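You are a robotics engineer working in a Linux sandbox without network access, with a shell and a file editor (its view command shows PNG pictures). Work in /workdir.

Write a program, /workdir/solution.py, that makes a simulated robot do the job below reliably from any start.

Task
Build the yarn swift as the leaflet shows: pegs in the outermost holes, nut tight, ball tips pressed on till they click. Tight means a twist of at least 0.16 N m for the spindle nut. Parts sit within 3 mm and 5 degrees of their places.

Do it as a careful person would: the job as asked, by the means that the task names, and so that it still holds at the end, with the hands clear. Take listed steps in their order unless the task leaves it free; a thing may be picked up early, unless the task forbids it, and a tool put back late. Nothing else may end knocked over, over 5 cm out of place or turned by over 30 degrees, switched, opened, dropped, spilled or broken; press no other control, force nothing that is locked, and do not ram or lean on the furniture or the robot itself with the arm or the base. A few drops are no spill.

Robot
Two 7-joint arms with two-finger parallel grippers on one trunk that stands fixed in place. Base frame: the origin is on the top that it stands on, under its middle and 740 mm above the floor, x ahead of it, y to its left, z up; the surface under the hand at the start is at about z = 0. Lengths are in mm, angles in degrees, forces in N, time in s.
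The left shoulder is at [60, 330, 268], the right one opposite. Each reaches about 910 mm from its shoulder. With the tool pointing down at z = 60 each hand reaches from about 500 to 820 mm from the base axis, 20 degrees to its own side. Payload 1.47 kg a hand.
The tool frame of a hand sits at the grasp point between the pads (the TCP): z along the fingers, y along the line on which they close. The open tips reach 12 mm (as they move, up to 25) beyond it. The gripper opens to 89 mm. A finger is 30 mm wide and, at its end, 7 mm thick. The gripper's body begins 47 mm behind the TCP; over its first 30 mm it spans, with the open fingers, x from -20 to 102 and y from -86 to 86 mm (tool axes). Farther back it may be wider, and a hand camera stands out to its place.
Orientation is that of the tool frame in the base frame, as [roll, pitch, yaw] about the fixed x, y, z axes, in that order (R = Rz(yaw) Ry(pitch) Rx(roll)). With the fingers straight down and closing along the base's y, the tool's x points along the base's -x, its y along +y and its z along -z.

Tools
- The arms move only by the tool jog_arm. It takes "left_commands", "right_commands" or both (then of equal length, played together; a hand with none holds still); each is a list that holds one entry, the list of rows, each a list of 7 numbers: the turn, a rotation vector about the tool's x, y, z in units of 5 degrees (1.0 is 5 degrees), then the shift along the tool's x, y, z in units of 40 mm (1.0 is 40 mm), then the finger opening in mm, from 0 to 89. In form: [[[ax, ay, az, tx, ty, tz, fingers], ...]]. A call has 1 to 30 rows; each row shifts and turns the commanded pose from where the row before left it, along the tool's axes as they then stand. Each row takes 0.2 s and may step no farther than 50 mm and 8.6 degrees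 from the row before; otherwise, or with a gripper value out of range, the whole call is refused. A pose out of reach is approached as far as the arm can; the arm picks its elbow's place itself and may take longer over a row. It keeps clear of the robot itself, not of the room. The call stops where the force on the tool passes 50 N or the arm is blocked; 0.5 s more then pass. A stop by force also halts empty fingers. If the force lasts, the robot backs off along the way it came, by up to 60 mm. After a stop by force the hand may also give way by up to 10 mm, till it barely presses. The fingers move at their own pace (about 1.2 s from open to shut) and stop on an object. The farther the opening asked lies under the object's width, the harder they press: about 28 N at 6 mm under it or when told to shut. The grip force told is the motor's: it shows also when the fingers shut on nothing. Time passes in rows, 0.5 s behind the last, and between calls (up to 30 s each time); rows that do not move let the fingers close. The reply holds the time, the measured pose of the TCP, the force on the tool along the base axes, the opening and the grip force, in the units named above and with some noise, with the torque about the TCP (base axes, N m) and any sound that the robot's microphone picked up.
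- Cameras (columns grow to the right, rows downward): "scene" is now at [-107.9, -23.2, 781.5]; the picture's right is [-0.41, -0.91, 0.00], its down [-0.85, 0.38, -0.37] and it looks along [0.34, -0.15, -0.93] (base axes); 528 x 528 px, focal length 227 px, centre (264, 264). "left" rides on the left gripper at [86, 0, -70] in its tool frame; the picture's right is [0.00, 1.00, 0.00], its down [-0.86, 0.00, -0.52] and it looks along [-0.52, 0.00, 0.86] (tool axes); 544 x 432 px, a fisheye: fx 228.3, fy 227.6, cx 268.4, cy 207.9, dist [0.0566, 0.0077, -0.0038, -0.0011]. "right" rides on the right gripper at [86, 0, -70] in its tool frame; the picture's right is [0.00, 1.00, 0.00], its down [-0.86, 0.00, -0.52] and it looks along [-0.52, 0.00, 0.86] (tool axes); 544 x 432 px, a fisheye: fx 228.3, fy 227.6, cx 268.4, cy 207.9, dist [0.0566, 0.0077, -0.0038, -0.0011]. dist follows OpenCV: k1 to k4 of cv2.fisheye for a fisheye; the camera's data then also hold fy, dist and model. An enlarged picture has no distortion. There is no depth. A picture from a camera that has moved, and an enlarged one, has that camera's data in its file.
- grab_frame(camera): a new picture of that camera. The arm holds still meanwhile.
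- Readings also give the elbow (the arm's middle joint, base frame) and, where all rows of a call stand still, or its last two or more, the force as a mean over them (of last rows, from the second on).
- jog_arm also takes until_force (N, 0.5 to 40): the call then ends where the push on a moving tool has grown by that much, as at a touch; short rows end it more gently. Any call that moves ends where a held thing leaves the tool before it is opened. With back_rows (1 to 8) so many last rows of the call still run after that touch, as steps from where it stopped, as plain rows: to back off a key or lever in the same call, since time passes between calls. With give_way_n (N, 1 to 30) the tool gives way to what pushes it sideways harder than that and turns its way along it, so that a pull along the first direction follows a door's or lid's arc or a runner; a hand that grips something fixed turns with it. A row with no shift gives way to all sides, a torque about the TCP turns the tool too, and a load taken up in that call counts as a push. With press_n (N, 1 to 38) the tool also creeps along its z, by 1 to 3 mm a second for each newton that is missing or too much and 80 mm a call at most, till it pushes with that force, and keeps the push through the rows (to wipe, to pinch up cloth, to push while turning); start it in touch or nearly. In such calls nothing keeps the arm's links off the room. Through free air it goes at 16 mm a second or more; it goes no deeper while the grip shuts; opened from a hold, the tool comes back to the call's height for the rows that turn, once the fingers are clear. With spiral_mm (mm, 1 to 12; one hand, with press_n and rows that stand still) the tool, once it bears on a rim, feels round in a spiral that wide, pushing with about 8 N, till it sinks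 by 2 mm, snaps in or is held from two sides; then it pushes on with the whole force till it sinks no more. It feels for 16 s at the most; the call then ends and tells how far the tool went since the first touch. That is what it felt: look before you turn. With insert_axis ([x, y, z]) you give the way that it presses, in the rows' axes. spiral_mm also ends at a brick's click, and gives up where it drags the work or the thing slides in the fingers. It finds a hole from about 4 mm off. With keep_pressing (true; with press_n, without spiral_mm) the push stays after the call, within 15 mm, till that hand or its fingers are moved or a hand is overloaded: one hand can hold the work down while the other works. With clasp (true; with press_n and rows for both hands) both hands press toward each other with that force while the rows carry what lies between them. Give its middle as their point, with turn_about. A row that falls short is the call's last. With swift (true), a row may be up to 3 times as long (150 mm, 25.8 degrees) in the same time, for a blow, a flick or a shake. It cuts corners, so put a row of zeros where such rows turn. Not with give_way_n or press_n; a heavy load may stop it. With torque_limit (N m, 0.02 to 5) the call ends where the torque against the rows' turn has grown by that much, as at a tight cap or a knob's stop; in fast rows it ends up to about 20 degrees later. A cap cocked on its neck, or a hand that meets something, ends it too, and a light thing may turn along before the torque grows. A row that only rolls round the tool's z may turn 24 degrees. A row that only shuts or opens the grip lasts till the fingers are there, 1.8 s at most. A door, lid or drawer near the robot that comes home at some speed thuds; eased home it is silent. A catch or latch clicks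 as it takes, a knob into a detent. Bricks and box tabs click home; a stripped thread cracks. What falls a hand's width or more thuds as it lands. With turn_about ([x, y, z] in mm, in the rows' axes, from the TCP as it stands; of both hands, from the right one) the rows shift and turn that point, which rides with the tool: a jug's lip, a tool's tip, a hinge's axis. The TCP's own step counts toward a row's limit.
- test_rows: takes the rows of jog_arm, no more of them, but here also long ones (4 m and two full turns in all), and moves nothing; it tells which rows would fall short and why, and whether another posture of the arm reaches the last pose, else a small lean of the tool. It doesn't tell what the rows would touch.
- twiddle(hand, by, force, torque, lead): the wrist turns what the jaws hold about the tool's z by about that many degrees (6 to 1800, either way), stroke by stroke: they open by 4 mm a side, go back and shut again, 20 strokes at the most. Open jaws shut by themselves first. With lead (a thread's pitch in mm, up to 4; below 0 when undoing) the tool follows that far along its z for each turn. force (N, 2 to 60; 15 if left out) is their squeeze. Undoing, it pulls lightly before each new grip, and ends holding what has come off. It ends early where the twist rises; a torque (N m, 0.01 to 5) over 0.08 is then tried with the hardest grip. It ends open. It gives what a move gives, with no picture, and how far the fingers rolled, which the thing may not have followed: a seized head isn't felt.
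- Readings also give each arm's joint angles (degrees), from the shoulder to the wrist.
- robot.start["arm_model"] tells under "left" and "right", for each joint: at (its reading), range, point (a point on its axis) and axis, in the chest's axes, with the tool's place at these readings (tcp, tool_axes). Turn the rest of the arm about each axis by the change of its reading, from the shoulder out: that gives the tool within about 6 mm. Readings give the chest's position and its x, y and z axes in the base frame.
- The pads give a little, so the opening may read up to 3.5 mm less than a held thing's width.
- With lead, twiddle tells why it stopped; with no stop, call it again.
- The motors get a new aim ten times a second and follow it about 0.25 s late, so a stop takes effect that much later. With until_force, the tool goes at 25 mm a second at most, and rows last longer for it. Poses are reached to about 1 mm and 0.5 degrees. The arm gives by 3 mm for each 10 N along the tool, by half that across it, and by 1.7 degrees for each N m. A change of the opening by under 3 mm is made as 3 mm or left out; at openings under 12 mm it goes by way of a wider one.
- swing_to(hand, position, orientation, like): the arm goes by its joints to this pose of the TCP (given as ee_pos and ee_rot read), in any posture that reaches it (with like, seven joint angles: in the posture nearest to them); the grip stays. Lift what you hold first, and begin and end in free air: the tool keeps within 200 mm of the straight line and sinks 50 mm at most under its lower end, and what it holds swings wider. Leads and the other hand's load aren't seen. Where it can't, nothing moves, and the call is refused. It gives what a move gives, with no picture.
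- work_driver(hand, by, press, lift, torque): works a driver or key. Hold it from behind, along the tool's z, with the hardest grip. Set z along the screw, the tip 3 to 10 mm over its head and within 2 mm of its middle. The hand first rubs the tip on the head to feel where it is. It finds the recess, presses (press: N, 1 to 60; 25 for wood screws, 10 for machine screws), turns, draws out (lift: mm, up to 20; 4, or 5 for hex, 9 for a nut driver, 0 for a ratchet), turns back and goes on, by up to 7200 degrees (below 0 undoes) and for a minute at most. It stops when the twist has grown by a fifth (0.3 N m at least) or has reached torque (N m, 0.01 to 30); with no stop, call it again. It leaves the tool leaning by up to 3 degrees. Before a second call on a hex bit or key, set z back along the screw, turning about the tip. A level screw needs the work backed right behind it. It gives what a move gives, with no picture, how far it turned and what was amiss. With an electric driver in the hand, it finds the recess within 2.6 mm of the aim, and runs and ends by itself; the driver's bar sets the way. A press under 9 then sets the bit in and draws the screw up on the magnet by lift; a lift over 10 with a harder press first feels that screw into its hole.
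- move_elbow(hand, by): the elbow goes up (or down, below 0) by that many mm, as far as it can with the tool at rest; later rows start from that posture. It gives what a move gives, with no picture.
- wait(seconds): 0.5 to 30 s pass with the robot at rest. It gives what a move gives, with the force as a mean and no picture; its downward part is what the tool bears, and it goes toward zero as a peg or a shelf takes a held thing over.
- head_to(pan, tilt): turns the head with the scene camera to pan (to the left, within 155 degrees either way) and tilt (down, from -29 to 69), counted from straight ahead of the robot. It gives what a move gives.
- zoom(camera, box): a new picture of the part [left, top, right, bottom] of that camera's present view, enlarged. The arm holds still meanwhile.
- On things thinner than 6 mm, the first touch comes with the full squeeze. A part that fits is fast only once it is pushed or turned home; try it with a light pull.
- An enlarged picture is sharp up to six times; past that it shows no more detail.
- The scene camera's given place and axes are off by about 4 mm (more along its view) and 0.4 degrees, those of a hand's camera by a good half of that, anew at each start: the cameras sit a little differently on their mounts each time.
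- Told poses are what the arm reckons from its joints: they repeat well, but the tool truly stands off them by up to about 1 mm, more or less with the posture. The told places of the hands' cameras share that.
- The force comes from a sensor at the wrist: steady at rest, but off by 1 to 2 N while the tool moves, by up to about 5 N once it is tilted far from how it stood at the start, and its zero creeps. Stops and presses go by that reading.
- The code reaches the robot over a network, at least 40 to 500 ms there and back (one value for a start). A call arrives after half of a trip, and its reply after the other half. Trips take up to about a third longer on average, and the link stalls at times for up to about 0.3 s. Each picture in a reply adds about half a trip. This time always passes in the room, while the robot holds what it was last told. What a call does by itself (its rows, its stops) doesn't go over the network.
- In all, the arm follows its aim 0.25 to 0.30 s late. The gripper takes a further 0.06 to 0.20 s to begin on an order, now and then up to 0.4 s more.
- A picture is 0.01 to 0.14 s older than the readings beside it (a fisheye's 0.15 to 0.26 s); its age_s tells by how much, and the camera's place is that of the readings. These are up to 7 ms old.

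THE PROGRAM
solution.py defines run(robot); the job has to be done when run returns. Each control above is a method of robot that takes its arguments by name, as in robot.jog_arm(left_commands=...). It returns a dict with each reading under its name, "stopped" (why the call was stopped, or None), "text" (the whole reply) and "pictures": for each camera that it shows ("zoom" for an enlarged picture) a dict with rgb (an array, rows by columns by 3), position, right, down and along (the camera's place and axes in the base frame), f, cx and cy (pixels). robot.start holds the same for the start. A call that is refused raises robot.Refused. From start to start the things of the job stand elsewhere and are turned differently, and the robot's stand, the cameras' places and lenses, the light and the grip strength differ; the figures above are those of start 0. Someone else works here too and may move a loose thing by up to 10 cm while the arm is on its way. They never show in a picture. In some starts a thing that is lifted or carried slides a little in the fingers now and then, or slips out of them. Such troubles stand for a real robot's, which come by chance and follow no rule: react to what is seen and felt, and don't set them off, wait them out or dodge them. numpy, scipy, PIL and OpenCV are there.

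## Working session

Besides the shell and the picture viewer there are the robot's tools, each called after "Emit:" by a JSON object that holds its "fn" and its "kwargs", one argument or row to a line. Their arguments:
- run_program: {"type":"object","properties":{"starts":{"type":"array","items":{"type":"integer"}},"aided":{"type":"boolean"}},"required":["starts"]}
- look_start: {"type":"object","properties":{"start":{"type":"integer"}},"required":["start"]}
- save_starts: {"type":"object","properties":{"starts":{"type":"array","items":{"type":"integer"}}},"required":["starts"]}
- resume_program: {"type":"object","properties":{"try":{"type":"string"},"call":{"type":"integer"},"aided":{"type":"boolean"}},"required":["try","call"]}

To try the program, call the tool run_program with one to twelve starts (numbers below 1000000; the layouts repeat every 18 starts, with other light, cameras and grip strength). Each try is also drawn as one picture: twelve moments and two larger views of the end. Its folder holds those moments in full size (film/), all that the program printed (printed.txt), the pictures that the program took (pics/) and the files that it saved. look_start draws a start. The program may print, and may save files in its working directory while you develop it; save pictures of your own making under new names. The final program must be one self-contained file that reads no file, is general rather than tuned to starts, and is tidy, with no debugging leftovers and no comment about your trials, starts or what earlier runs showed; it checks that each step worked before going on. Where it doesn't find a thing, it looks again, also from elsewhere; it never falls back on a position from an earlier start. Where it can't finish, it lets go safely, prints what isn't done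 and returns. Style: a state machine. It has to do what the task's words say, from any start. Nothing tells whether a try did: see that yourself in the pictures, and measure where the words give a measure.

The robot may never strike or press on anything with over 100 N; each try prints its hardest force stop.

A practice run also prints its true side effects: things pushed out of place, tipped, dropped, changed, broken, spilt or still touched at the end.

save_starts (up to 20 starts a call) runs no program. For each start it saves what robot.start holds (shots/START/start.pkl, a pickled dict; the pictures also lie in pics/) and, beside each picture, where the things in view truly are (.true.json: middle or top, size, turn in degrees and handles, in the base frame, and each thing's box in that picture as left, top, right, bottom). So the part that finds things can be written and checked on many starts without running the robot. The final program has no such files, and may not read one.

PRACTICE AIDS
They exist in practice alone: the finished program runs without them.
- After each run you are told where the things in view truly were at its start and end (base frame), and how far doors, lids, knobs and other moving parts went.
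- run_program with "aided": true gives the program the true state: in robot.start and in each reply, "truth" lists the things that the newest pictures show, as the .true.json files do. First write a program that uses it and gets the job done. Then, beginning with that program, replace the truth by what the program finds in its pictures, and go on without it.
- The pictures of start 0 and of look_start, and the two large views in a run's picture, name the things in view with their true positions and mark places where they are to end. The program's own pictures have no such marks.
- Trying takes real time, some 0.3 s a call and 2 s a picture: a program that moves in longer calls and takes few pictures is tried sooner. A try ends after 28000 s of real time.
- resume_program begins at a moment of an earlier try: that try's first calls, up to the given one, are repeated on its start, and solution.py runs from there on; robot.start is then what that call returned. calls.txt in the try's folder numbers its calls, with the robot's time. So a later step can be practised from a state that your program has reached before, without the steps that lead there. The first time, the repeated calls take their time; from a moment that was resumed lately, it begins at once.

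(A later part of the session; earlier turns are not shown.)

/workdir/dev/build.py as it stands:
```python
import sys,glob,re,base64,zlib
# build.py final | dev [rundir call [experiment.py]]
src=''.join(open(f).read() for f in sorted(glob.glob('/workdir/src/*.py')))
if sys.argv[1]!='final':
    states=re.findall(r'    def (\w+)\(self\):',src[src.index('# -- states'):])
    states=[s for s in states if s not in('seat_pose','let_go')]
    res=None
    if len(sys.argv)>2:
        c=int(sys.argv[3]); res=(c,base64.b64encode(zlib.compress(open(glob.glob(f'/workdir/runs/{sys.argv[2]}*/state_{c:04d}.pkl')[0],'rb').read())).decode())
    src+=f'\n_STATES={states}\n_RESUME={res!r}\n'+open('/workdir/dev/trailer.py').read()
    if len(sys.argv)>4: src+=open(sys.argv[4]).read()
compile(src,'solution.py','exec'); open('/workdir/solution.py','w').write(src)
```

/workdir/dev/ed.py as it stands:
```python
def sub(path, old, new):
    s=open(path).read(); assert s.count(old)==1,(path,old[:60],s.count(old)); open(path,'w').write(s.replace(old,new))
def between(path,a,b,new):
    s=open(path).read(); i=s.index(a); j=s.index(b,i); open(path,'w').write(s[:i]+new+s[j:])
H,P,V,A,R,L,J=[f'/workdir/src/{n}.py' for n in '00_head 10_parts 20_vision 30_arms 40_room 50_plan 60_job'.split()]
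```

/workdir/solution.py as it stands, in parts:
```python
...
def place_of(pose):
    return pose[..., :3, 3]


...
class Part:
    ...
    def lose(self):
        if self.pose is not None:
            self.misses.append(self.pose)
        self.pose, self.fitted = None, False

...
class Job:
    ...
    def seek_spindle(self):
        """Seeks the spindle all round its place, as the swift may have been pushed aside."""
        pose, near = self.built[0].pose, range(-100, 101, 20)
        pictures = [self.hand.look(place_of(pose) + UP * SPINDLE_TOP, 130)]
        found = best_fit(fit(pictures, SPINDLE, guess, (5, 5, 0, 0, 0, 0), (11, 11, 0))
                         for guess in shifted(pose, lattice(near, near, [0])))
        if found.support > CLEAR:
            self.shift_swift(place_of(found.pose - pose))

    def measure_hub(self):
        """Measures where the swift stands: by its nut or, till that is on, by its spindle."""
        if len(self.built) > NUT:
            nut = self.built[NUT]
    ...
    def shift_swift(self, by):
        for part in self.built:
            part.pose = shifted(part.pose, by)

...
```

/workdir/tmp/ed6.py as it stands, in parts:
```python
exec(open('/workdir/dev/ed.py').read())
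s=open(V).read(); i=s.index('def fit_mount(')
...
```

```bash
cd /workdir && cat src/50_plan.py
```

```text
# ---------------------------------------------------------------- planning

HOVER, LIFT, FINGER_PLAY, FINGER_HALF = 70., 10., 14., 15.
ARM_LEVEL = 70.
QUARTERS = (0, 90, 180, 270)
LOWER_ARM, UPPER_ARM, NUT = 4, 5, 7
TALL = ('base', 'peg')

# A step of the leaflet: the part, the step whose part carries it, and its place on that part.
Step = namedtuple('Step', 'name on place')
STEPS = [
    Step('base', None, np.eye(4)),
    Step('foot', 0, upright((0, 0, 0), 90)),
    Step('spacer', 0, frame((0, 0, 22))),
    Step('washer', 0, frame((0, 0, 62))),
    Step('lower arm', 0, frame((0, 0, ARM_LEVEL))),
    Step('upper arm', LOWER_ARM, upright((0, 0, 0), 90)),
    Step('washer', 0, frame((0, 0, ARM_LEVEL + 18))),
    Step('nut', 0, frame((0, 0, ARM_LEVEL + 28))),
    *(Step('peg', arm, upright(flat(yaw) * PEG_RADIUS + UP * 18, yaw))
      for arm in (LOWER_ARM, UPPER_ARM) for yaw in (0, 180)),
    *(Step('ball', peg, frame((0, 0, PEG_SHOULDER))) for peg in range(8, 12)),
]

# How a part is taken: the width between the fingers, how low their tips may go, and the choices
# of lean, of the place along a bar and of the camera's heading.
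Grip = namedtuple('Grip', 'width floor leans offsets headings', defaults=((0,), (0,)))
GRIPS = {
    'base': Grip(8.2, 58, (0, 15, 28), (0,), range(0, 180, 15)),
    'foot': Grip(40, 2.5, (0, 12), (68,)),
    'lower arm': Grip(34, 2, (0, 12, -12), (44, 70), (180, 0)),
    'upper arm': Grip(34, 2, (0, 12, -12), (44, 70), (180, 0)),
    'spacer': Grip(38, 27, (0, 12, -12)),
    'washer': Grip(32, 1, (0, 7, -7)),
    'nut': Grip(30.5, 3, (0,)),
    'peg': Grip(14, 45, (0, 15, -15, 30)),
    'ball': Grip(27.8, 1.5, (0, 12, -12)),
}
# Leans, and holds off the pads' middle, that only serve to fetch a small part out of a tight corner.
STEEP_LEANS, EDGE_OFFSETS = (12, 20, 27, 33, -20, -27, -35, -45), (0, 9, -9)
# The hand can lean this far either way at the table, so it rights a fallen part by up to their difference.
LEAST_LEAN, MOST_LEAN = -62, 33
FALLEN_LEANS = (LEAST_LEAN, -45, -20, 0, 20, MOST_LEAN)
FALLEN_OFFSETS = {'base': (34, 60), 'peg': (6, -24, 34), 'ball': (-2,)}
DRAG, DRAG_LEANS = 45., (0, 15, 30, -15, -30, -45, -58)
# Places near a part's middle where its top is whole.
TOP_OFFSETS = {'base': (45, -45), 'lower arm': (36, -36), 'foot': (0, 50, -50), 'upper arm': (0, 50, -50),
               'washer': (0, 9), 'nut': (0, 9)}

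# A push fit: the heights over its seat at which a part meets its mate, gets tight, stays on by itself
# and is handed over to the fingertips; the steps of force that lead it in, and the most that the fingers' hold bears.
PushFit = namedtuple('PushFit', 'meets tight stays enough forces firm')
PUSH_FITS = {'peg': PushFit(PEG_STEM, 12.5, 10.5, 4, (7, 11, 14), 14),
             'ball': PushFit(PEG_TOP - PEG_SHOULDER, 9.5, 8, 4.5, (3.5, 5, 6.5), 10)}
PUSH_TILT = 7.


def hover_over(part, picks, slant):
    """From where the hand comes to a part: from over it or, slanting, along the fingers."""
    if part.name in TALL:
        return raised(picks, HOVER * (2 if part.fallen else 1))
    return raised(picks, LIFT) @ frame(UP * (LIFT - HOVER)) if slant or part.propped else raised(picks, HOVER)


class Move(namedtuple('Move', 'score hand part width hold pick put slant drags', defaults=(False,))):
    """hold is the tool's pose in the part's frame; pick and put are the tool's poses in the room."""

    @property
    def hover(self):
        return hover_over(self.part, self.pick, self.slant)


def grips_of(part, cornered):
    """The grips to try on a part; more of them if it lies where the usual ones don't reach it."""
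    grip = GRIPS[part.name]
    if part.fallen:
        offsets = FALLEN_OFFSETS.get(part.name, (0,))
        grip = Grip(44 if part.name == 'spacer' else grip.width, 1.5, FALLEN_LEANS, offsets, (180, 0))
        return [grip if cornered else grip._replace(offsets=offsets[:1], headings=(180,))]
    if part.propped:
        return [Grip(grip.width, 4 + FINGER_PLAY * abs(part.pose[2, 1]), (0,), TOP_OFFSETS[part.name], (180, 0))]
    if cornered and not part.kind.length:
        return [grip._replace(leans=STEEP_LEANS), grip._replace(leans=(0, 7, -7), offsets=EDGE_OFFSETS)]
    return [grip]


def holds_of(part, grip):
    """Tool poses in a part's frame, each with its drawback."""
    found, toll = [], .06 if part.fallen else 12 / max(*grip.leans, 1)
    own_bar = obstacles_of('base', np.eye(4))[:1] if part.name == 'base' else []
    for lean, offset, heading in product(grip.leans, grip.offsets, grip.headings):
        # The fingers' lower corner stands so near that their slanting edge meets the part low down.
        side, a = math.copysign(1, lean), math.radians(abs(lean))
        beside = min(FINGER_HALF * math.cos(a), min(part.kind.top / 4 - 1, 4) / max(math.tan(a), .01))
        corner = downward((offset, 0, grip.floor) + flat(heading) * side * beside, heading, lean)
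        hold = inv(part.rest) @ corner @ frame((-side * FINGER_HALF, 0, -tip_reach(grip.width)))
        if gaps(own_bar, placed(hold, gripper_balls(grip.width + FINGER_PLAY))) > 2:
            found.append((hold, abs(lean) * toll + (offset - grip.offsets[0]) ** 2 / 30))
    return found


def spins(name, pose):
    """A part's pose at each heading that will do as well."""
    turns = upright((0, 0, 0), np.arange(0., 360, 180 if KINDS[name].length else 15))
    return frame(place_of(pose), turns[:, :3, :3] @ pose[:3, :3])


def alike(part):
    """The poses in which a part would lie just as it does."""
    on_side = part.fallen and part.pose[2, 2] > -.99
    return part.pose[None] if on_side else part.pose @ spins(part.name, np.eye(4))


def needs_righting(part):
    return part.fallen and part.name not in TALL


def next_poses(part, target):
    """Where a part may go next: to the target or, if it has to be righted first, less tilted to where it lies."""
    if not needs_righting(part):
        return spins(part.name, target)
    now = round(tilt_of(part.pose))
    least = now + LEAST_LEAN - MOST_LEAN
    tilt = min([rest for rest in RESTS[part.name] if least <= rest < now], default=least)
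    return spins(part.name, part.ground @ resting(part.name, tilt))


def rise_over(name, target):
    """How far over its place a part is brought, so that the camera sees that place."""
    if name in PUSH_FITS or tilt_of(target) > 5 or target[2, 3] < 1 and name != 'foot':
        return 60.
    return SPINDLE_TOP - target[2, 3] + (30 if KINDS[name].length else 62 if name == 'spacer' else 42)


def ease(room, hand, stops, obstacles, opening):
    """How well a hand can work at each of some poses: a score and the joint angles.

    stops holds these poses and, alike, the others that it passes on the same errand without a change of posture.
    """
    poses = np.concatenate(stops)
    q, ok = hand.chain.inverse(poses)
    first, gap = q[:len(stops[0])], np.full(len(q), -1.)
    ok &= (abs(q - np.tile(first, (len(stops), 1))).max(1) < 70) & ~hand.shuns(poses)
    if ok.any():
        gap[ok] = room.clearance(hand, q[ok], obstacles, gripper_balls(opening))
    score = np.minimum(gap, 20) - np.maximum(abs(q[:, 6]) - 60, 0) / 20 - np.maximum(abs(q[:, 3] - 104) - 64, 0) / 2
    return np.where(gap > 2, score, -np.inf).reshape(len(stops), -1).min(0), first


def stops_for(room, name, puts, target):
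    """The tool's poses over a part's place, on it and, where it is pushed on, with the cross tipped."""
    stops = [puts, raised(puts, rise_over(name, target))]
    if name in PUSH_FITS and target[2, 3] > ARM_LEVEL:
        hub = place_of(room.named('base')[0].pose) + UP * ARM_LEVEL
        stops.append(tipping(hub, place_of(target), PUSH_TILT) @ puts)
    return stops


def moves_for(room, hand, part, targets, cornered=False, slant=False):
    """Ways for one hand to bring a part to one of the target poses, which share one place."""
    grips, target = grips_of(part, cornered), targets[0]
    obstacles, opening = room.obstacles(hand, without=[part]), grips[0].width + FINGER_PLAY
    below = [p for p in room.parts if p.fitted and norm(place_of(p.pose)[:2] - place_of(target)[:2]) < 10]
    beside = room.obstacles(hand, without=[part] + below)
    found = []
    for hold, drawback in (entry for grip in grips for entry in holds_of(part, grip)):
        picks, puts = alike(part) @ hold, targets @ hold
        if not LEAST_LEAN - 1 < math.degrees(math.atan2(-puts[0, 2, 0], -puts[0, 2, 2])) < MOST_LEAN + 1:
            continue
        pick_scores, pick_q = ease(room, hand, [picks, hover_over(part, picks, slant)], obstacles, opening)
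        if pick_scores.max() == -np.inf:
            continue
        put_scores, put_q = ease(room, hand, stops_for(room, part.name, puts, target), beside, opening)
        scores = pick_scores[:, None] + put_scores - abs(pick_q[:, None, 6] - put_q[:, 6]) / 40 - drawback
        for i, j in zip(*np.unravel_index(np.argsort(-scores, None)[:4], scores.shape)):
            if scores[i, j] > -np.inf:
                found.append(Move(scores[i, j], hand, part, grips[0].width, hold, picks[i], puts[j], slant))
    return found


def can_carry(room, move):
    """Whether a free way leads to a part that has strayed, and from where a part is lifted to where it is lowered."""
    hand, name, load_pose = move.hand, move.part.name, inv(move.hold)
    ends = np.stack([move.hover, raised(move.put, rise_over(name, move.put @ load_pose))])
    q, empty = hand.chain.inverse(ends)[0], gripper_balls(hand.width)
    if move.part.misses and room.route(hand, hand.joints, q[0], room.obstacles(hand), empty) is None:
        return False
    if move.drags:
        return True
    balls = np.vstack([gripper_balls(move.width), placed(load_pose, part_balls(name))])
    obstacles = room.obstacles(hand, without=[move.part])
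    return room.clearance(hand, q, obstacles, balls).min() > 1 and room.route(hand, *q, obstacles, balls) is not None


def best_of(room, moves):
    return next((move for move in sorted(moves, key=lambda move: -move.score)[:8] if can_carry(room, move)), None)


def moves_toward(room, hand, parts, target):
    """The ways to bring one of the parts on. A propped bar has none; it is first laid flat elsewhere."""
    return [move for part in parts if not part.propped
            for move in moves_for(room, hand, part, next_poses(part, target))]


def rank_sites(room, hand, near):
    """Poses for the base foot near a pose, by the room that they leave the swift and the hand."""
    base, = room.named('base')
    grid = lattice(np.arange(-100., 241, 10), np.arange(-200., 201, 10), np.arange(-85., 86, 5))
    sites = upright(place_of(near) + grid * [1, 1, 0], yaw_of(near) + grid[:, 2])
    fixed = room.walls() + MAST + room.columns()
    lying = fixed + room.shapes(p for p in room.parts if p is not base)
    standing = fixed + room.shapes(room.named('leaflet', 'rack'))
    standing += [post(*place_of(p.pose)[:2], 60 if p.kind.length else 30, 0, 200)
                 for p in room.named('lower arm', 'upper arm', 'washer', 'nut', 'peg', 'ball')]

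    def cross(radii, z, radius):
        return np.array([(*(flat(yaw) * r)[:2], z, radius) for yaw in QUARTERS for r in radii])

    ends = placed(sites, cross([PEG_RADIUS], 0, 0))[..., :2]
    spans = norm(ends - hand.chain.shoulder[:2])
    score = np.minimum.reduce([norm(place_of(sites)[:, :2] - hand.chain.shoulder[:2]) - 195,
                               spans.min(1) - 130, 620 - spans.max(1), ends[..., 0].min(1) - 60,
                               ends[..., 1].min(1) - room.table_sides[0], room.table_sides[1] - ends[..., 1].max(1)])
    for obstacles, balls in ((lying, cross(range(30, 140, 26), 11, 22)),
                             (standing, np.vstack([cross(range(80, 210, 25), 78, 19), cross([PEG_RADIUS], 170, 25)]))):
        open_ = score > 0
        score[open_] = np.minimum(score[open_], gaps(obstacles, placed(sites[open_], balls)))
    score = np.minimum(score, 45) - norm(grid[:, :2]) / 60 - abs(grid[:, 2]) / 40 - 999 * (score < 5)
    while score.max() > -100:
        best = score.argmax()
        yield sites[best]
        score[norm((grid - grid[best]) * [1, 1, 2]) < 35] = -999


def landings(room, worker, part, target):
    """The part as it would lie at free places from which the worker can bring it on; the handiest first."""
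    room, (right, left) = copy(room), room.table_sides
    room.parts = [other for other in room.parts if other is not part]
    taken = MAST + room.columns() + room.shapes(room.parts)
    spots = lattice(np.arange(60., 520, 30), np.arange(right + 60, left - 60, 30), [0.])
    spots = spots[gaps(taken, placed(frame(spots), np.array([(0, 0, z, 60) for z in (10, 70, 130)]))) > 0]
    spots = spots[np.argsort(norm(spots - place_of(part.pose + target) / 2))]
    for spot, turn in product(spots[:120:5], (0, 45, -45, 90) if part.fallen or part.kind.length else (0,)):
        landing = Part(part.name, upright(spot, heading_of(worker.chain.shoulder - spot) + turn) @ part.rest)
        balls = placed(landing.pose, part_balls(part.name))
        if (room.on_table(balls) and gaps(taken, balls) > 15
                and any(move.score > 10 for move in moves_toward(room, worker, [landing], target))):
            yield landing


def best_relay(room, worker, parts, target, slant):
    """A move that sets one of the parts down where the worker can take it."""
    for hand, part in product(sorted(room.hands, key=lambda h: h is not worker), parts):
        choices = (moves_for(room, hand, part, alike(landing), True, slant)
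                   for landing in islice(landings(room, worker, part, target), 12))
        for moves in islice(filter(None, choices), 4):
            move = best_of(room, moves)
            if move:
                return move
    return None


def ways_out(room, part):
    """The best free shifts along the table for a cornered part, each with the room that it has after it."""
    taken = [o._replace(pad=40) for o in MAST + room.columns()] + room.shapes(p for p in room.parts if p is not part)
    ways = DRAG * flat(np.arange(0., 360, 15))
    poses = shifted(part.pose, np.linspace(0, 1, 8)[:, None, None] * ways)
    free = gaps(taken, placed(poses, part_balls(part.name)))
    open_ = (free[0] < 50) & (free.min(0) > np.minimum(free[0], 8) - 2)
    open_ &= room.on_table(place_of(part.pose) + 2 * ways[:, None])
    return sorted(zip(ways[open_], free[-1, open_]), key=lambda entry: -entry[1])[:3]


def best_drag(room, parts):
    """A move that slides one of the parts out of a tight corner under the shut fingertips."""
    found = []
    for hand, part in product(room.hands, parts):
        kind, width, obstacles = part.kind, GRIPS[part.name].width, room.obstacles(hand, without=[part])
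        offsets, headings, leans = lattice(TOP_OFFSETS.get(part.name, (0,)), range(0, 360, 15), DRAG_LEANS).T
        top = place_of(part.ground) + UP * 2 * carry(part.pose, UP * (kind.bottom + kind.top) / 2)[2]
        for (way, free), slant in product(ways_out(room, part), (False, True)):
            picks = downward(top + np.outer(offsets, part.pose[:3, 0] if kind.length else unit(way)), headings, leans)
            picks = picks @ frame(np.outer(np.sign(leans), (-FINGER_HALF, 0, 0)) - UP * SHUT_TIP)
            puts = shifted(picks, way)
            stops = [picks, puts, hover_over(part, puts, slant), hover_over(part, picks, slant)]
            scores = np.minimum(ease(room, hand, stops, obstacles, 0)[0],
                                ease(room, hand, stops[-1:], obstacles, width + FINGER_PLAY)[0])
            scores += free - abs(leans) / 4 - abs(offsets) / 8
            i = scores.argmax()
            if scores[i] > -np.inf:
                hold = inv(part.pose) @ picks[i]
                found.append(Move(scores[i], hand, part, width, hold, picks[i], puts[i], slant, drags=True))
    return best_of(room, found)


def rehearse(room, hand, site):
    """How many of the steps a hand can do with the base at a site."""
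    room, built = copy(room), []
    room.parts = [copy(part) for part in room.parts]
    for step in STEPS:
        target = site if step.on is None else built[step.on].pose @ step.place
        spare = [part for part in room.named(step.name) if not part.fitted]
        move = best_of(room, moves_toward(room, hand, spare, target))
        part = move.part if move else spare[0]
        if not move and (part.kind.length and not part.misses or not any(landings(room, hand, part, target))):
            break
        part.pose, part.fitted = target, True
        built.append(part)
    return len(built)
```

```bash
cd /workdir && cat src/10_parts.py src/40_room.py
```

```text
# ---------------------------------------------------------------- shapes of the parts

def ring(centre, radius):
    rim = flat(np.linspace(0, 360, int(np.clip(5 * radius, 24, 64)), endpoint=False))
    return np.asarray(centre, float) + radius * rim, np.cross(UP, rim)


def stretch(a, b, spacing=3.):
    a, b = np.asarray(a, float), np.asarray(b, float)
    count = max(2, int(norm(b - a) / spacing))
    shares = (np.arange(count)[:, None] + .5) / count
    return a + shares * (b - a), np.tile(unit(b - a), (count, 1))


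class Drum(namedtuple('Drum', 'z0 r0 z1 r1 rims', defaults=('both',))):
    """A round solid about z; rims names the ends that show as edges."""

    def edges(self, eye):
        found = [ring((0, 0, z), r) for z, r, end in ((self.z0, self.r0, 'bottom'), (self.z1, self.r1, 'top'))
                 if self.rims in ('both', end)]
        grazing = (self.r0 + (self.r1 - self.r0) * (eye[2] - self.z0) / (self.z1 - self.z0)) / max(norm(eye[:2]), 1e-6)
        if abs(grazing) < .9 and self.z1 - self.z0 > 4:
            for side in flat(heading_of(eye) + np.array([1, -1]) * math.degrees(math.acos(grazing))):
                found.append(stretch(side * self.r0 + UP * self.z0, side * self.r1 + UP * self.z1, 2.))
        return found

    def holds(self, p):
        radius = np.interp(p[..., 2], (self.z0, self.z1), (self.r0, self.r1))
        return (p[..., 2] > self.z0) & (p[..., 2] < self.z1) & (norm(p[..., :2]) < radius - .05)


class Globe(namedtuple('Globe', 'z radius')):
    """A ball, cut off at z = 0."""

    def edges(self, eye):
        view = eye - UP * self.z
        near = self.radius / norm(view)
        across = unit(np.cross(view, [.01, 1, 0]))
        axes = np.stack([across, np.cross(unit(view), across), unit(view)])
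        points, tangents = ring((0, 0, self.radius * near), self.radius * math.sqrt(1 - near ** 2))
        points = points @ axes + UP * self.z
        return [(points[points[:, 2] > 0], (tangents @ axes)[points[:, 2] > 0])]

    def holds(self, p):
        return (p[..., 2] > 0) & (norm(p - UP * self.z) < self.radius - .3)


class Block(namedtuple('Block', 'x0 x1 width z0 z1')):
    """A stretch of a bar."""

    def edges(self, eye):
        half = self.width / 2
        found = [stretch((self.x0, y, z), (self.x1, y, z)) for y in (-half, half) for z in (self.z0, self.z1)]
        return found + [stretch((x, -half, self.z1), (x, half, self.z1), 1.5) for x in (self.x0, self.x1)]

    def holds(self, p):
        return ((p[..., 0] > self.x0) & (p[..., 0] < self.x1) & (abs(p[..., 1]) < self.width / 2)
                & (p[..., 2] > self.z0) & (p[..., 2] < self.z1))


class Bore(namedtuple('Bore', 'x z radius')):
    """The mouth of a hole."""

    def edges(self, eye):
        return [ring((self.x, 0, self.z), self.radius)]

    def holds(self, p):
        return np.zeros(p.shape[:-1], bool)


class Notch(namedtuple('Notch', 'x width z')):
    """Two edges across a bar, x from its middle."""

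    def edges(self, eye):
        half = self.width / 2 - 3
        return [stretch((x, -half, self.z), (x, half, self.z), 1.5) for x in (-self.x, self.x)]

    def holds(self, p):
        return np.zeros(p.shape[:-1], bool)


def bar(length, width, height, notch_up, holes=()):
    """A bar with chamfered edges; its middle hole comes last."""
    end, face, notch, mouth = length / 2, width - .4, width / 2 + .3, width / 2 + 1.8
    holes = [Bore(side * x, height, 5.15) for x in holes for side in (-1, 1)]
    if not notch_up:
        return [Block(-end, end, face, 0, height), *holes, Bore(0, height - .4, 5.15)]
    return [Block(-end, -mouth, face, 0, height), Block(mouth, end, face, 0, height), Notch(notch, width, height - 1.5),
            Block(-notch, notch, face, 0, height / 2), *holes, Bore(0, height / 2 - .4, 5.15)]


def bored(height, side, face, hole):
    """The top of a turned part: its chamfer and its countersunk hole."""
    return [Drum(height - 1, side, height, face, 'top'), Bore(0, height, hole + 1), Bore(0, height - 1, hole)]


SPINDLE_TOP = 115.
SPINDLE = [Drum(95, 4.09, SPINDLE_TOP - 1.5, 4.09, 'none'), Drum(SPINDLE_TOP - 1.5, 4.09, SPINDLE_TOP, 3.05, 'top')]
PEG_TOP, PEG_SHOULDER, PEG_STEM = 99.5, 89.5, 16.
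STUD = [Drum(PEG_SHOULDER, 3.85, PEG_TOP - 1.6, 3.85, 'none'), Drum(PEG_TOP - 1.6, 3.85, PEG_TOP, 2.85, 'top')]
COLLAR = Drum(0, 14, 3.5, 14)
PEG_HOLES = (120., 160., 200.)
PEG_RADIUS = PEG_HOLES[-1]
RACK_PLACES = (-84., -28., 28., 84.)

# The room that a thing takes: length, width, lowest and highest z. A round thing has no length.
Kind = namedtuple('Kind', 'patch length width bottom top solids')
KINDS = {
    'base': Kind('foot', 300, 40, 0, 22, [*bar(300, 40, 22, True)[:-1], Drum(22, 4.09, 95, 4.09, 'none'), *SPINDLE]),
    'foot': Kind('foot', 300, 40, 0, 22, bar(300, 40, 22, False)),
    'lower arm': Kind('arm', 440, 34, 0, 18, bar(440, 34, 18, True, PEG_HOLES)),
    'upper arm': Kind('arm', 440, 34, 0, 18, bar(440, 34, 18, False, PEG_HOLES)),
    'spacer': Kind('spacer', 0, 45, 0, 40, [Drum(0, 22, 12, 22, 'bottom'), Drum(12, 22, 39, 17.1, 'none'),
                                            Bore(0, 0, 5.5), *bored(39.6, 17.1, 16.2, 4.5)]),
    'washer': Kind('washer', 0, 32, 0, 8, [Drum(0, 16, 6.6, 16, 'bottom'), *bored(7.6, 16, 15.55, 4.45)]),
    'nut': Kind('nut', 0, 29, 0, 14, [Drum(0, 9, 4, 9), Drum(4, 14.7, 13, 14.7, 'bottom'),
                                      Bore(0, 0, 5.3), *bored(14, 14.7, 14.2, 4.3)]),
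    'ball': Kind('ball', 0, 28, 0, 24, [Globe(10, 13.6), Drum(0, 9.8, 4, 12.2, 'bottom'),
                                        Bore(0, 0, 5.2), Bore(0, 1, 4.1)]),
    'peg': Kind('peg', 0, 14, -PEG_STEM, PEG_TOP, [Drum(-PEG_STEM, 4.8, 0, 4.8, 'none'), COLLAR,
                                                   Drum(6, 6.85, PEG_SHOULDER, 6.85, 'top'), *STUD]),
    'rack': Kind('rack', 232, 50, 0, 22, None),
    'leaflet': Kind('leaflet', 430, 10, 0, 263, None),
}
KIT = ('lower arm', 'upper arm', 'base', 'foot', 'leaflet', 'rack', 'spacer', 'nut',
       *['washer'] * 2, *['ball'] * 4, *['peg'] * 4)
# Bars that look alike from afar; the first has its notch up.
TWINS = {'arm': ('lower arm', 'upper arm'), 'foot': ('base', 'foot')}
# The tilts at which a part can come to rest on the table.
RESTS = {'base': (0, 90), 'spacer': (0, 100, 180), 'nut': (0, 90, 180), 'ball': (0, 112, 145, 180), 'peg': (94.5,)}
# A bar whose middle is higher over the table than this rests on something.
PROPPED = 3.


def resting(name, tilt):
    """The pose of a part that rests on the table with its middle over the origin and its top tilted toward x."""
    kind = KINDS[name]
    if not tilt:
        return np.eye(4)
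    pose = nudge([0, 0, 0, 0, tilt, 0]) @ upright(-UP * (kind.bottom + kind.top) / 2, 90 * bool(kind.length))
    eye = carry(inv(pose), (0, 999, 0))
    points = np.vstack([edge for solid in kind.solids for edge, _ in solid.edges(eye)])
    return raised(pose, -carry(pose, points)[:, 2].min())


class Part:
    """A thing of the kit. pose is None while it is missing; misses are the places where it was sought in vain."""

    def __init__(self, name, pose=None):
        self.name, self.pose, self.fitted, self.misses = name, pose, False, []

    @property
    def kind(self):
        return KINDS[self.name]

    @property
    def fallen(self):
        return self.pose is not None and tilt_of(self.pose) > 45

    @property
    def propped(self):
        """Whether it is a loose bar that rests on another part."""
        return self.kind.patch in TWINS and not (self.fitted or self.fallen) and self.pose[2, 3] > PROPPED

    @property
    def rest(self):
        """The part's pose in a level frame under its middle."""
        return resting(self.name, tilt_of(self.pose) * self.fallen)

    @property
    def ground(self):
        """That level frame, on the table."""
        level = self.pose @ inv(self.rest)
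        return upright(place_of(level) * [1, 1, 0], yaw_of(level))

    def may_rest_on(self, other):
        """A foot that has strayed may lie on an arm, and an arm on a foot."""
        return bool(self.misses) and {self.kind.patch, other.kind.patch} == set(TWINS)

    def lose(self):
        if self.pose is not None:
            self.misses.append(self.pose)
        self.pose, self.fitted = None, False

    def find(self, ground):
        """Notes where the part was sighted. The rack's ends look alike, so it has turned as little as it can."""
        if self.name == 'rack' and self.misses:
            before = yaw_of(self.misses[-1])
            ground = upright(place_of(ground), before + wrap(yaw_of(ground) - before, 180))
        self.pose = ground @ resting(self.name, RESTS.get(self.name, (0,))[0])


# ---------------------------------------------------------------- keeping clear of things

# A box about a pose; radius rounds its upright edges outward and pad all of them.
Obstacle = namedtuple('Obstacle', 'pose half radius pad', defaults=(0., 0.))
TABLE_FAR, WALL_GAP = 750., 85.
# Nearer than this to the other arm, or to a shoulder's column, the robot may refuse a move.
ARM_GAP, COLUMN_GAP = 64., 16.
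LEAFLET_SLANT, LEAFLET_LEAN = 305., 30.


def post(x, y, radius, bottom, top):
    return Obstacle(frame((x, y, (bottom + top) / 2)), (0, 0, (top - bottom) / 2), radius)


MAST = [post(0, 0, 52, 0, 98), Obstacle(nudge([-72, 0, 450, 0, -4.6, 0]), (0, 0, 380), 34.)]


def obstacles_of(name, pose):
    kind = KINDS[name]
    if name == 'leaflet':
        sheet = pose @ nudge([0, 0, 0, -LEAFLET_LEAN, 0, 0]) @ frame((0, 0, LEAFLET_SLANT / 2))
        return [Obstacle(sheet, (kind.length / 2, 2, LEAFLET_SLANT / 2)),
                Obstacle(pose @ frame((0, 230, kind.top / 2)), (kind.length / 2, 80, kind.top / 2))]
    middle, half = pose @ frame((0, 0, (kind.bottom + kind.top) / 2)), (kind.top - kind.bottom) / 2
    if not kind.length:
        return [Obstacle(middle, (0, 0, half), kind.width / 2)]
    found = [Obstacle(middle, (kind.length / 2, kind.width / 2, half))]
    if name == 'base':
        found.append(Obstacle(pose @ frame((0, 0, SPINDLE_TOP / 2)), (0, 0, SPINDLE_TOP / 2), 4.))
    return found


def gaps(obstacles, balls):
    """The least distance between the obstacles and each row of balls (x, y, z, radius)."""
    centres = balls[..., :3].reshape(-1, 3).T
    least = np.full(centres.shape[1], 999.)
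    for o in obstacles:
        x, y, z = abs(o.pose[:3, :3].T @ (centres - place_of(o.pose)[:, None])) - np.reshape(o.half, (3, 1))
        side = np.sqrt(np.maximum(x, 0) ** 2 + np.maximum(y, 0) ** 2) + np.minimum(np.maximum(x, y), 0) - o.radius
        gap = np.sqrt(np.maximum(side, 0) ** 2 + np.maximum(z, 0) ** 2) + np.minimum(np.maximum(side, z), 0)
        least = np.minimum(least, gap - o.pad)
    return (least.reshape(balls.shape[:-1]) - balls[..., 3]).min(-1)


def placed(poses, balls):
    """Balls given in a frame, at each of that frame's poses."""
    centres = balls[:, :3] @ np.swapaxes(poses[..., :3, :3], -1, -2) + place_of(poses)[..., None, :]
    return np.concatenate([centres, np.broadcast_to(balls[:, 3:], centres.shape[:-1] + (1,))], -1)


def part_balls(name):
    kind = KINDS[name]
    if kind.length:
        end = (kind.length - kind.width) / 2 + 4
        return np.array([(x, 0, kind.top / 2, kind.width / 2) for x in np.linspace(-end, end, int(end / 10))])
    heights = np.arange(kind.bottom + 7, kind.top, 14) if name == 'peg' else [kind.top / 2]
    return np.array([(0, 0, z, kind.width / 2) for z in heights])


def gripper_balls(opening):
    pad, tip, knuckle = opening / 2, tip_reach(opening), 33 + .43 * opening
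    half = [(x, pad + 3.5, tip - 4, 4) for x in (-11, 0, 11)]
    half += [(x, pad + 6, tip - back, 6.5) for x in (-9, 9) for back in (15, 27)]
    half += [(0, pad + 16, -14, 15), (0, knuckle, -34, 16), (0, 28, -64, 20), (0, 16, -112, 34), (-34, 8, -92, 20)]
    middle = [(0, 0, -66, 19), (50, 0, -80, 18), (86, 0, -72, 20), (0, 0, -160, 44)]
    return np.array(half + [(x, -y, z, r) for x, y, z, r in half] + middle)


def arm_balls(chain, q):
    """Balls along the upper arm and along the rest of the arm, and the tool's poses."""
    points, axes, tool = chain.forward(q)
    shoulder, top, elbow, wrist, hub = (points[:, j] for j in (1, 2, 3, 4, 6))
    fore = unit(axes[:, 4] * np.sign(dot(axes[:, 4], wrist - elbow))[:, None])

    def stack(*balls):
        return np.stack([np.c_[centre, np.full(len(q), radius)] for centre, radius in balls], 1)

    upper = stack((shoulder, 68), *((shoulder + (top - shoulder) * share, 62) for share in (.25, .5, .75)))
    rest = stack((elbow, 80), *((wrist - fore * back, 56) for back in (280, 210, 140, 70)), (wrist, 60),
                 (hub, 44), (hub - tool[:, :3, 2] * 50, 48), (hub - tool[:, :3, 2] * 97, 56))
    return upper, rest, tool


def shortest_way(chain, nodes, clearance, margin):
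    """The joint angles on the way from the first node to the second; near these two it may pass closer than margin."""
    allowed = np.minimum(clearance(nodes) - 3, margin)
    cost = norm((nodes[:, None] - nodes) * [1, 1, 1, .7, .3, .3, .3]) + 25
    clear = set()
    while True:
        before = dijkstra(cost, indices=0, return_predecessors=True)[1]
        if before[1] < 0:
            return None
        path = [1]
        while path[0]:
            path.insert(0, before[path[0]])
        for a, b in set(zip(path, path[1:])) - clear:
            line = np.linspace(nodes[a], nodes[b], 6 + int(abs(nodes[b] - nodes[a]).max() / 2))
            gone = np.r_[0, np.cumsum(norm(np.diff(place_of(chain.forward(line)[2]), axis=0)))] * margin / 250
            needed = np.minimum(allowed[a] + gone, allowed[b] + gone[-1] - gone)
            if np.any(clearance(line) < np.minimum(needed, margin)):
                cost[a, b] = cost[b, a] = 0
                break
            clear.add((a, b))
        else:
            return nodes[path[1:]]


class Room:
    """What stands where, and ways for the arms between it."""
    MARGIN = 25.

    def __init__(self, hands, table_sides):
        self.hands, self.table_sides, self.leeway = hands, table_sides, 0.
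        self.parts = [Part(name) for name in KIT]

    def named(self, *names):
        return [part for part in self.parts if part.name in names]

    def missing(self):
        return [part for part in self.parts if part.pose is None]

    def shapes(self, parts):
        return [o for part in parts if part.pose is not None for o in obstacles_of(part.name, part.pose)]

    def take_stock(self, pictures):
        """Looks for the missing parts in pictures from high up.

        Where these show the whole table, dim signs count for a part that was seen before.
        """
        seen, robot = {}, MAST + self.columns()
        for part in self.missing():
            if part in self.racked():
                continue
            patch, strayed = part.kind.patch, part.misses and part.name in STRAYED_PATCHES
            patches = STRAYED_PATCHES[part.name] if strayed else (patch,)
            if patches not in seen:
                seen[patches] = [(s, place_of(picture.pose)) for picture, kind in product(pictures, patches)
                                 for s in sight(picture, kind)
                                 if not strayed or self.on_table(place_of(s.pose) + 30 * flat([90, -90]))]
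            taken = robot + self.shapes(p for p in self.parts if p not in self.racked() and not part.may_rest_on(p))
            tall = robot + self.shapes(p for p in self.parts if p.name == 'leaflet'
                                       or p.kind.patch == patch and (p.fitted or p.name == 'peg'))
            free = [s._replace(score=s.score - .12 * sum(norm(place_of(s.pose - miss)) < 15 for miss in part.misses))
                    for s, eye in seen[patches] if gaps(taken, np.array([[*place_of(s.pose)[:2], 3, 6]])) > 0
                    and gaps(tall, np.linspace([*place_of(s.pose), 6], [*eye, 6], 60)) > 0]
            best = max(free, key=lambda s: s.score, default=None)
            if best and best.score > (DIM if part.misses and len(pictures) > 1 else 1):
                part.find(best.pose)
                self.fill_rack()

    def jumbled(self):
        """The carried bars that have strayed and now touch other parts."""
        return [part for part in self.named('foot', *TWINS['arm']) if part.misses and not part.fitted
                and gaps(self.shapes(set(self.parts) - {part}), placed(part.pose, part_balls(part.name))) < 10]

    def racked(self):
        """The pegs that have not left the rack."""
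        return [peg for peg in self.named('peg') if not (peg.fitted or peg.misses)]

    def fill_rack(self):
        rack, = self.named('rack')
        for peg, x in zip(self.named('peg'), RACK_PLACES):
            if rack.pose is not None and peg in self.racked():
                peg.pose = rack.pose @ frame((x, 0, rack.kind.top))

    def on_table(self, balls):
        x, y = balls[..., 0], balls[..., 1]
        return np.all((x > 0) & (y > self.table_sides[0]) & (y < self.table_sides[1]), -1)

    def walls(self):
        return [Obstacle(frame((0, self.table_sides[0] - WALL_GAP - 500, 0)), (2000, 500, 2000)),
                Obstacle(frame((TABLE_FAR + WALL_GAP + 500, 0, 0)), (500, 2000, 2000))]

    def columns(self):
        return [post(*hand.chain.shoulder[:2], 64, 0, 290) for hand in self.hands]

    def obstacles(self, hand, without=()):
        """Everything that a hand's arm has to keep clear of, but the table."""
        found = self.walls() + MAST + [column._replace(pad=COLUMN_GAP - self.leeway) for column in self.columns()]
        for other in self.hands:
            if other is not hand:
                upper, rest, tool = arm_balls(other.chain, other.joints[None])
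                balls = np.vstack([upper[0], rest[0], placed(tool[0], gripper_balls(other.opening)[-8:])])
                found += [Obstacle(frame(ball[:3]), (0, 0, 0), 0., ball[3] + ARM_GAP - self.leeway) for ball in balls]
        return found + self.shapes(part for part in self.parts if part is not hand.load and part not in without)

    def clearance(self, hand, q, obstacles, tool_balls):
        """How far the arm, with these balls at its tool, keeps from the obstacles and from itself."""
        upper, rest, tool = arm_balls(hand.chain, q)
        carried = placed(tool, tool_balls)
        apart = norm(carried[:, :, None, :3] - upper[:, None, :, :3]) - carried[:, :, None, 3] - upper[:, None, :, 3]
        return np.minimum.reduce([gaps(obstacles, np.hstack([rest, carried])), apart.min((1, 2)),
                                  gaps(self.walls(), upper) + self.MARGIN])

    def route(self, hand, start, goal, obstacles, tool_balls):
        """Joint angles to swing through, one after the other, from start to goal; or None."""
        obstacles = obstacles + [Obstacle(frame((0, 0, -500)), (2000, 2000, 500))]
        ends = hand.chain.forward(np.stack([start, goal]))[2]
        vias = [raised(end, by) for end in ends for by in (40, 90, 150, 220)]
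        vias += [shifted(end, (by, 0, by / 2)) for end in ends for by in (70, 150)]
        vias += [raised(end @ frame(UP * ahead), by) for end in ends if end[2, 2] > -.95
                 for ahead, by in ((60, 70), (-50, 15), (-120, 40))]
        foot = hand.chain.shoulder * [1, 1, 0]
        for share in (0, .5, 1):
            pose = hand.chain.forward((start + (goal - start) * share)[None])[2][0]
            out = unit(place_of(pose) * [1, 1, 0] - foot)
            vias += [frame(foot + out * radius + UP * z, pose[:3, :3])
                     for radius in (240, 340, 440) for z in (200, 290, 380)]
        q, ok = hand.chain.inverse(np.array(vias))
        q = np.vstack([q[ok], *hand.trail])

        def clearance(joints):
            return self.clearance(hand, joints, obstacles, tool_balls)

        for margin in (self.MARGIN, self.MARGIN / 3):
            path = shortest_way(hand.chain, np.vstack([start, goal, q[clearance(q) > margin]]), clearance, margin)
            if path is not None:
                return path
        return None

    def travel(self, hand, goal):
        """Swings a hand, with what it holds, to a pose in free air."""
        q, ok = hand.chain.inverse(goal)
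        obstacles, balls = self.obstacles(hand), gripper_balls(hand.width)
        free = ok[0] and self.clearance(hand, q, obstacles, balls)[0] > -5
        if hand.load:
            balls = np.vstack([balls, placed(hand.load_pose, part_balls(hand.load.name))])
        path = self.route(hand, hand.joints, q[0], obstacles, balls) if free else None
        if path is None:
            raise Trouble(f'the {hand.name} hand has no free way to {place_of(goal).round()}')
        stops, hand.trail = [], [hand.joints, *path]
        for a, b in zip(hand.trail, path):
            count = 1 + int(abs(b - a)[0] / 75)
            stops += [a + (b - a) * (k + 1) / count for k in range(count)]
        for joints in stops[:-1]:
            hand.swing(hand.chain.forward(joints[None])[2][0], joints)
        hand.swing(goal, stops[-1])
```

```bash
cd /workdir && python3 - <<'EOF'
exec(open('/workdir/dev/ed.py').read())
sub(J,'''        """Seeks the spindle all round its place, as the swift may have been pushed aside."""''','''        """Seeks the spindle all round its place, as the swift may have been pushed aside. A bare base may tip over."""''')
sub(J,'''            self.shift_swift(place_of(found.pose - pose))

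    def measure_hub''','''            self.shift_swift(place_of(found.pose - pose))
        elif len(self.built) == 1:
            self.built.pop().lose()

    def measure_hub''')
EOF
python3 dev/build.py final && python3 tmp/unused.py; awk 'length>120' solution.py | wc -l; timeout 550 python3 tmp/mock.py 0.02 17 3 2>&1 | tail -20
```

```text
unused top run
unused local edges eye 169
unused local edges eye 182
unused local edges eye 192
unused local edges eye 740
['        trials = fine + [*seeds[i], yaws[scores[:, i].argmax()]]', '        rates = rate(trials[:, :2], trials[:, 2])', '        x, y, yaw = trials[rates >= rates.max() * .97].mean(0)', '    def score(trial):', '        trace = Trace(picture, solids, trial)']
0
The yarn swift is built.
17 17 built 16 calls 694
the washer is not in the fingers as it was taken
the nut is not in the fingers as it was taken
The yarn swift is built.
3 3 built 16 calls 666
```

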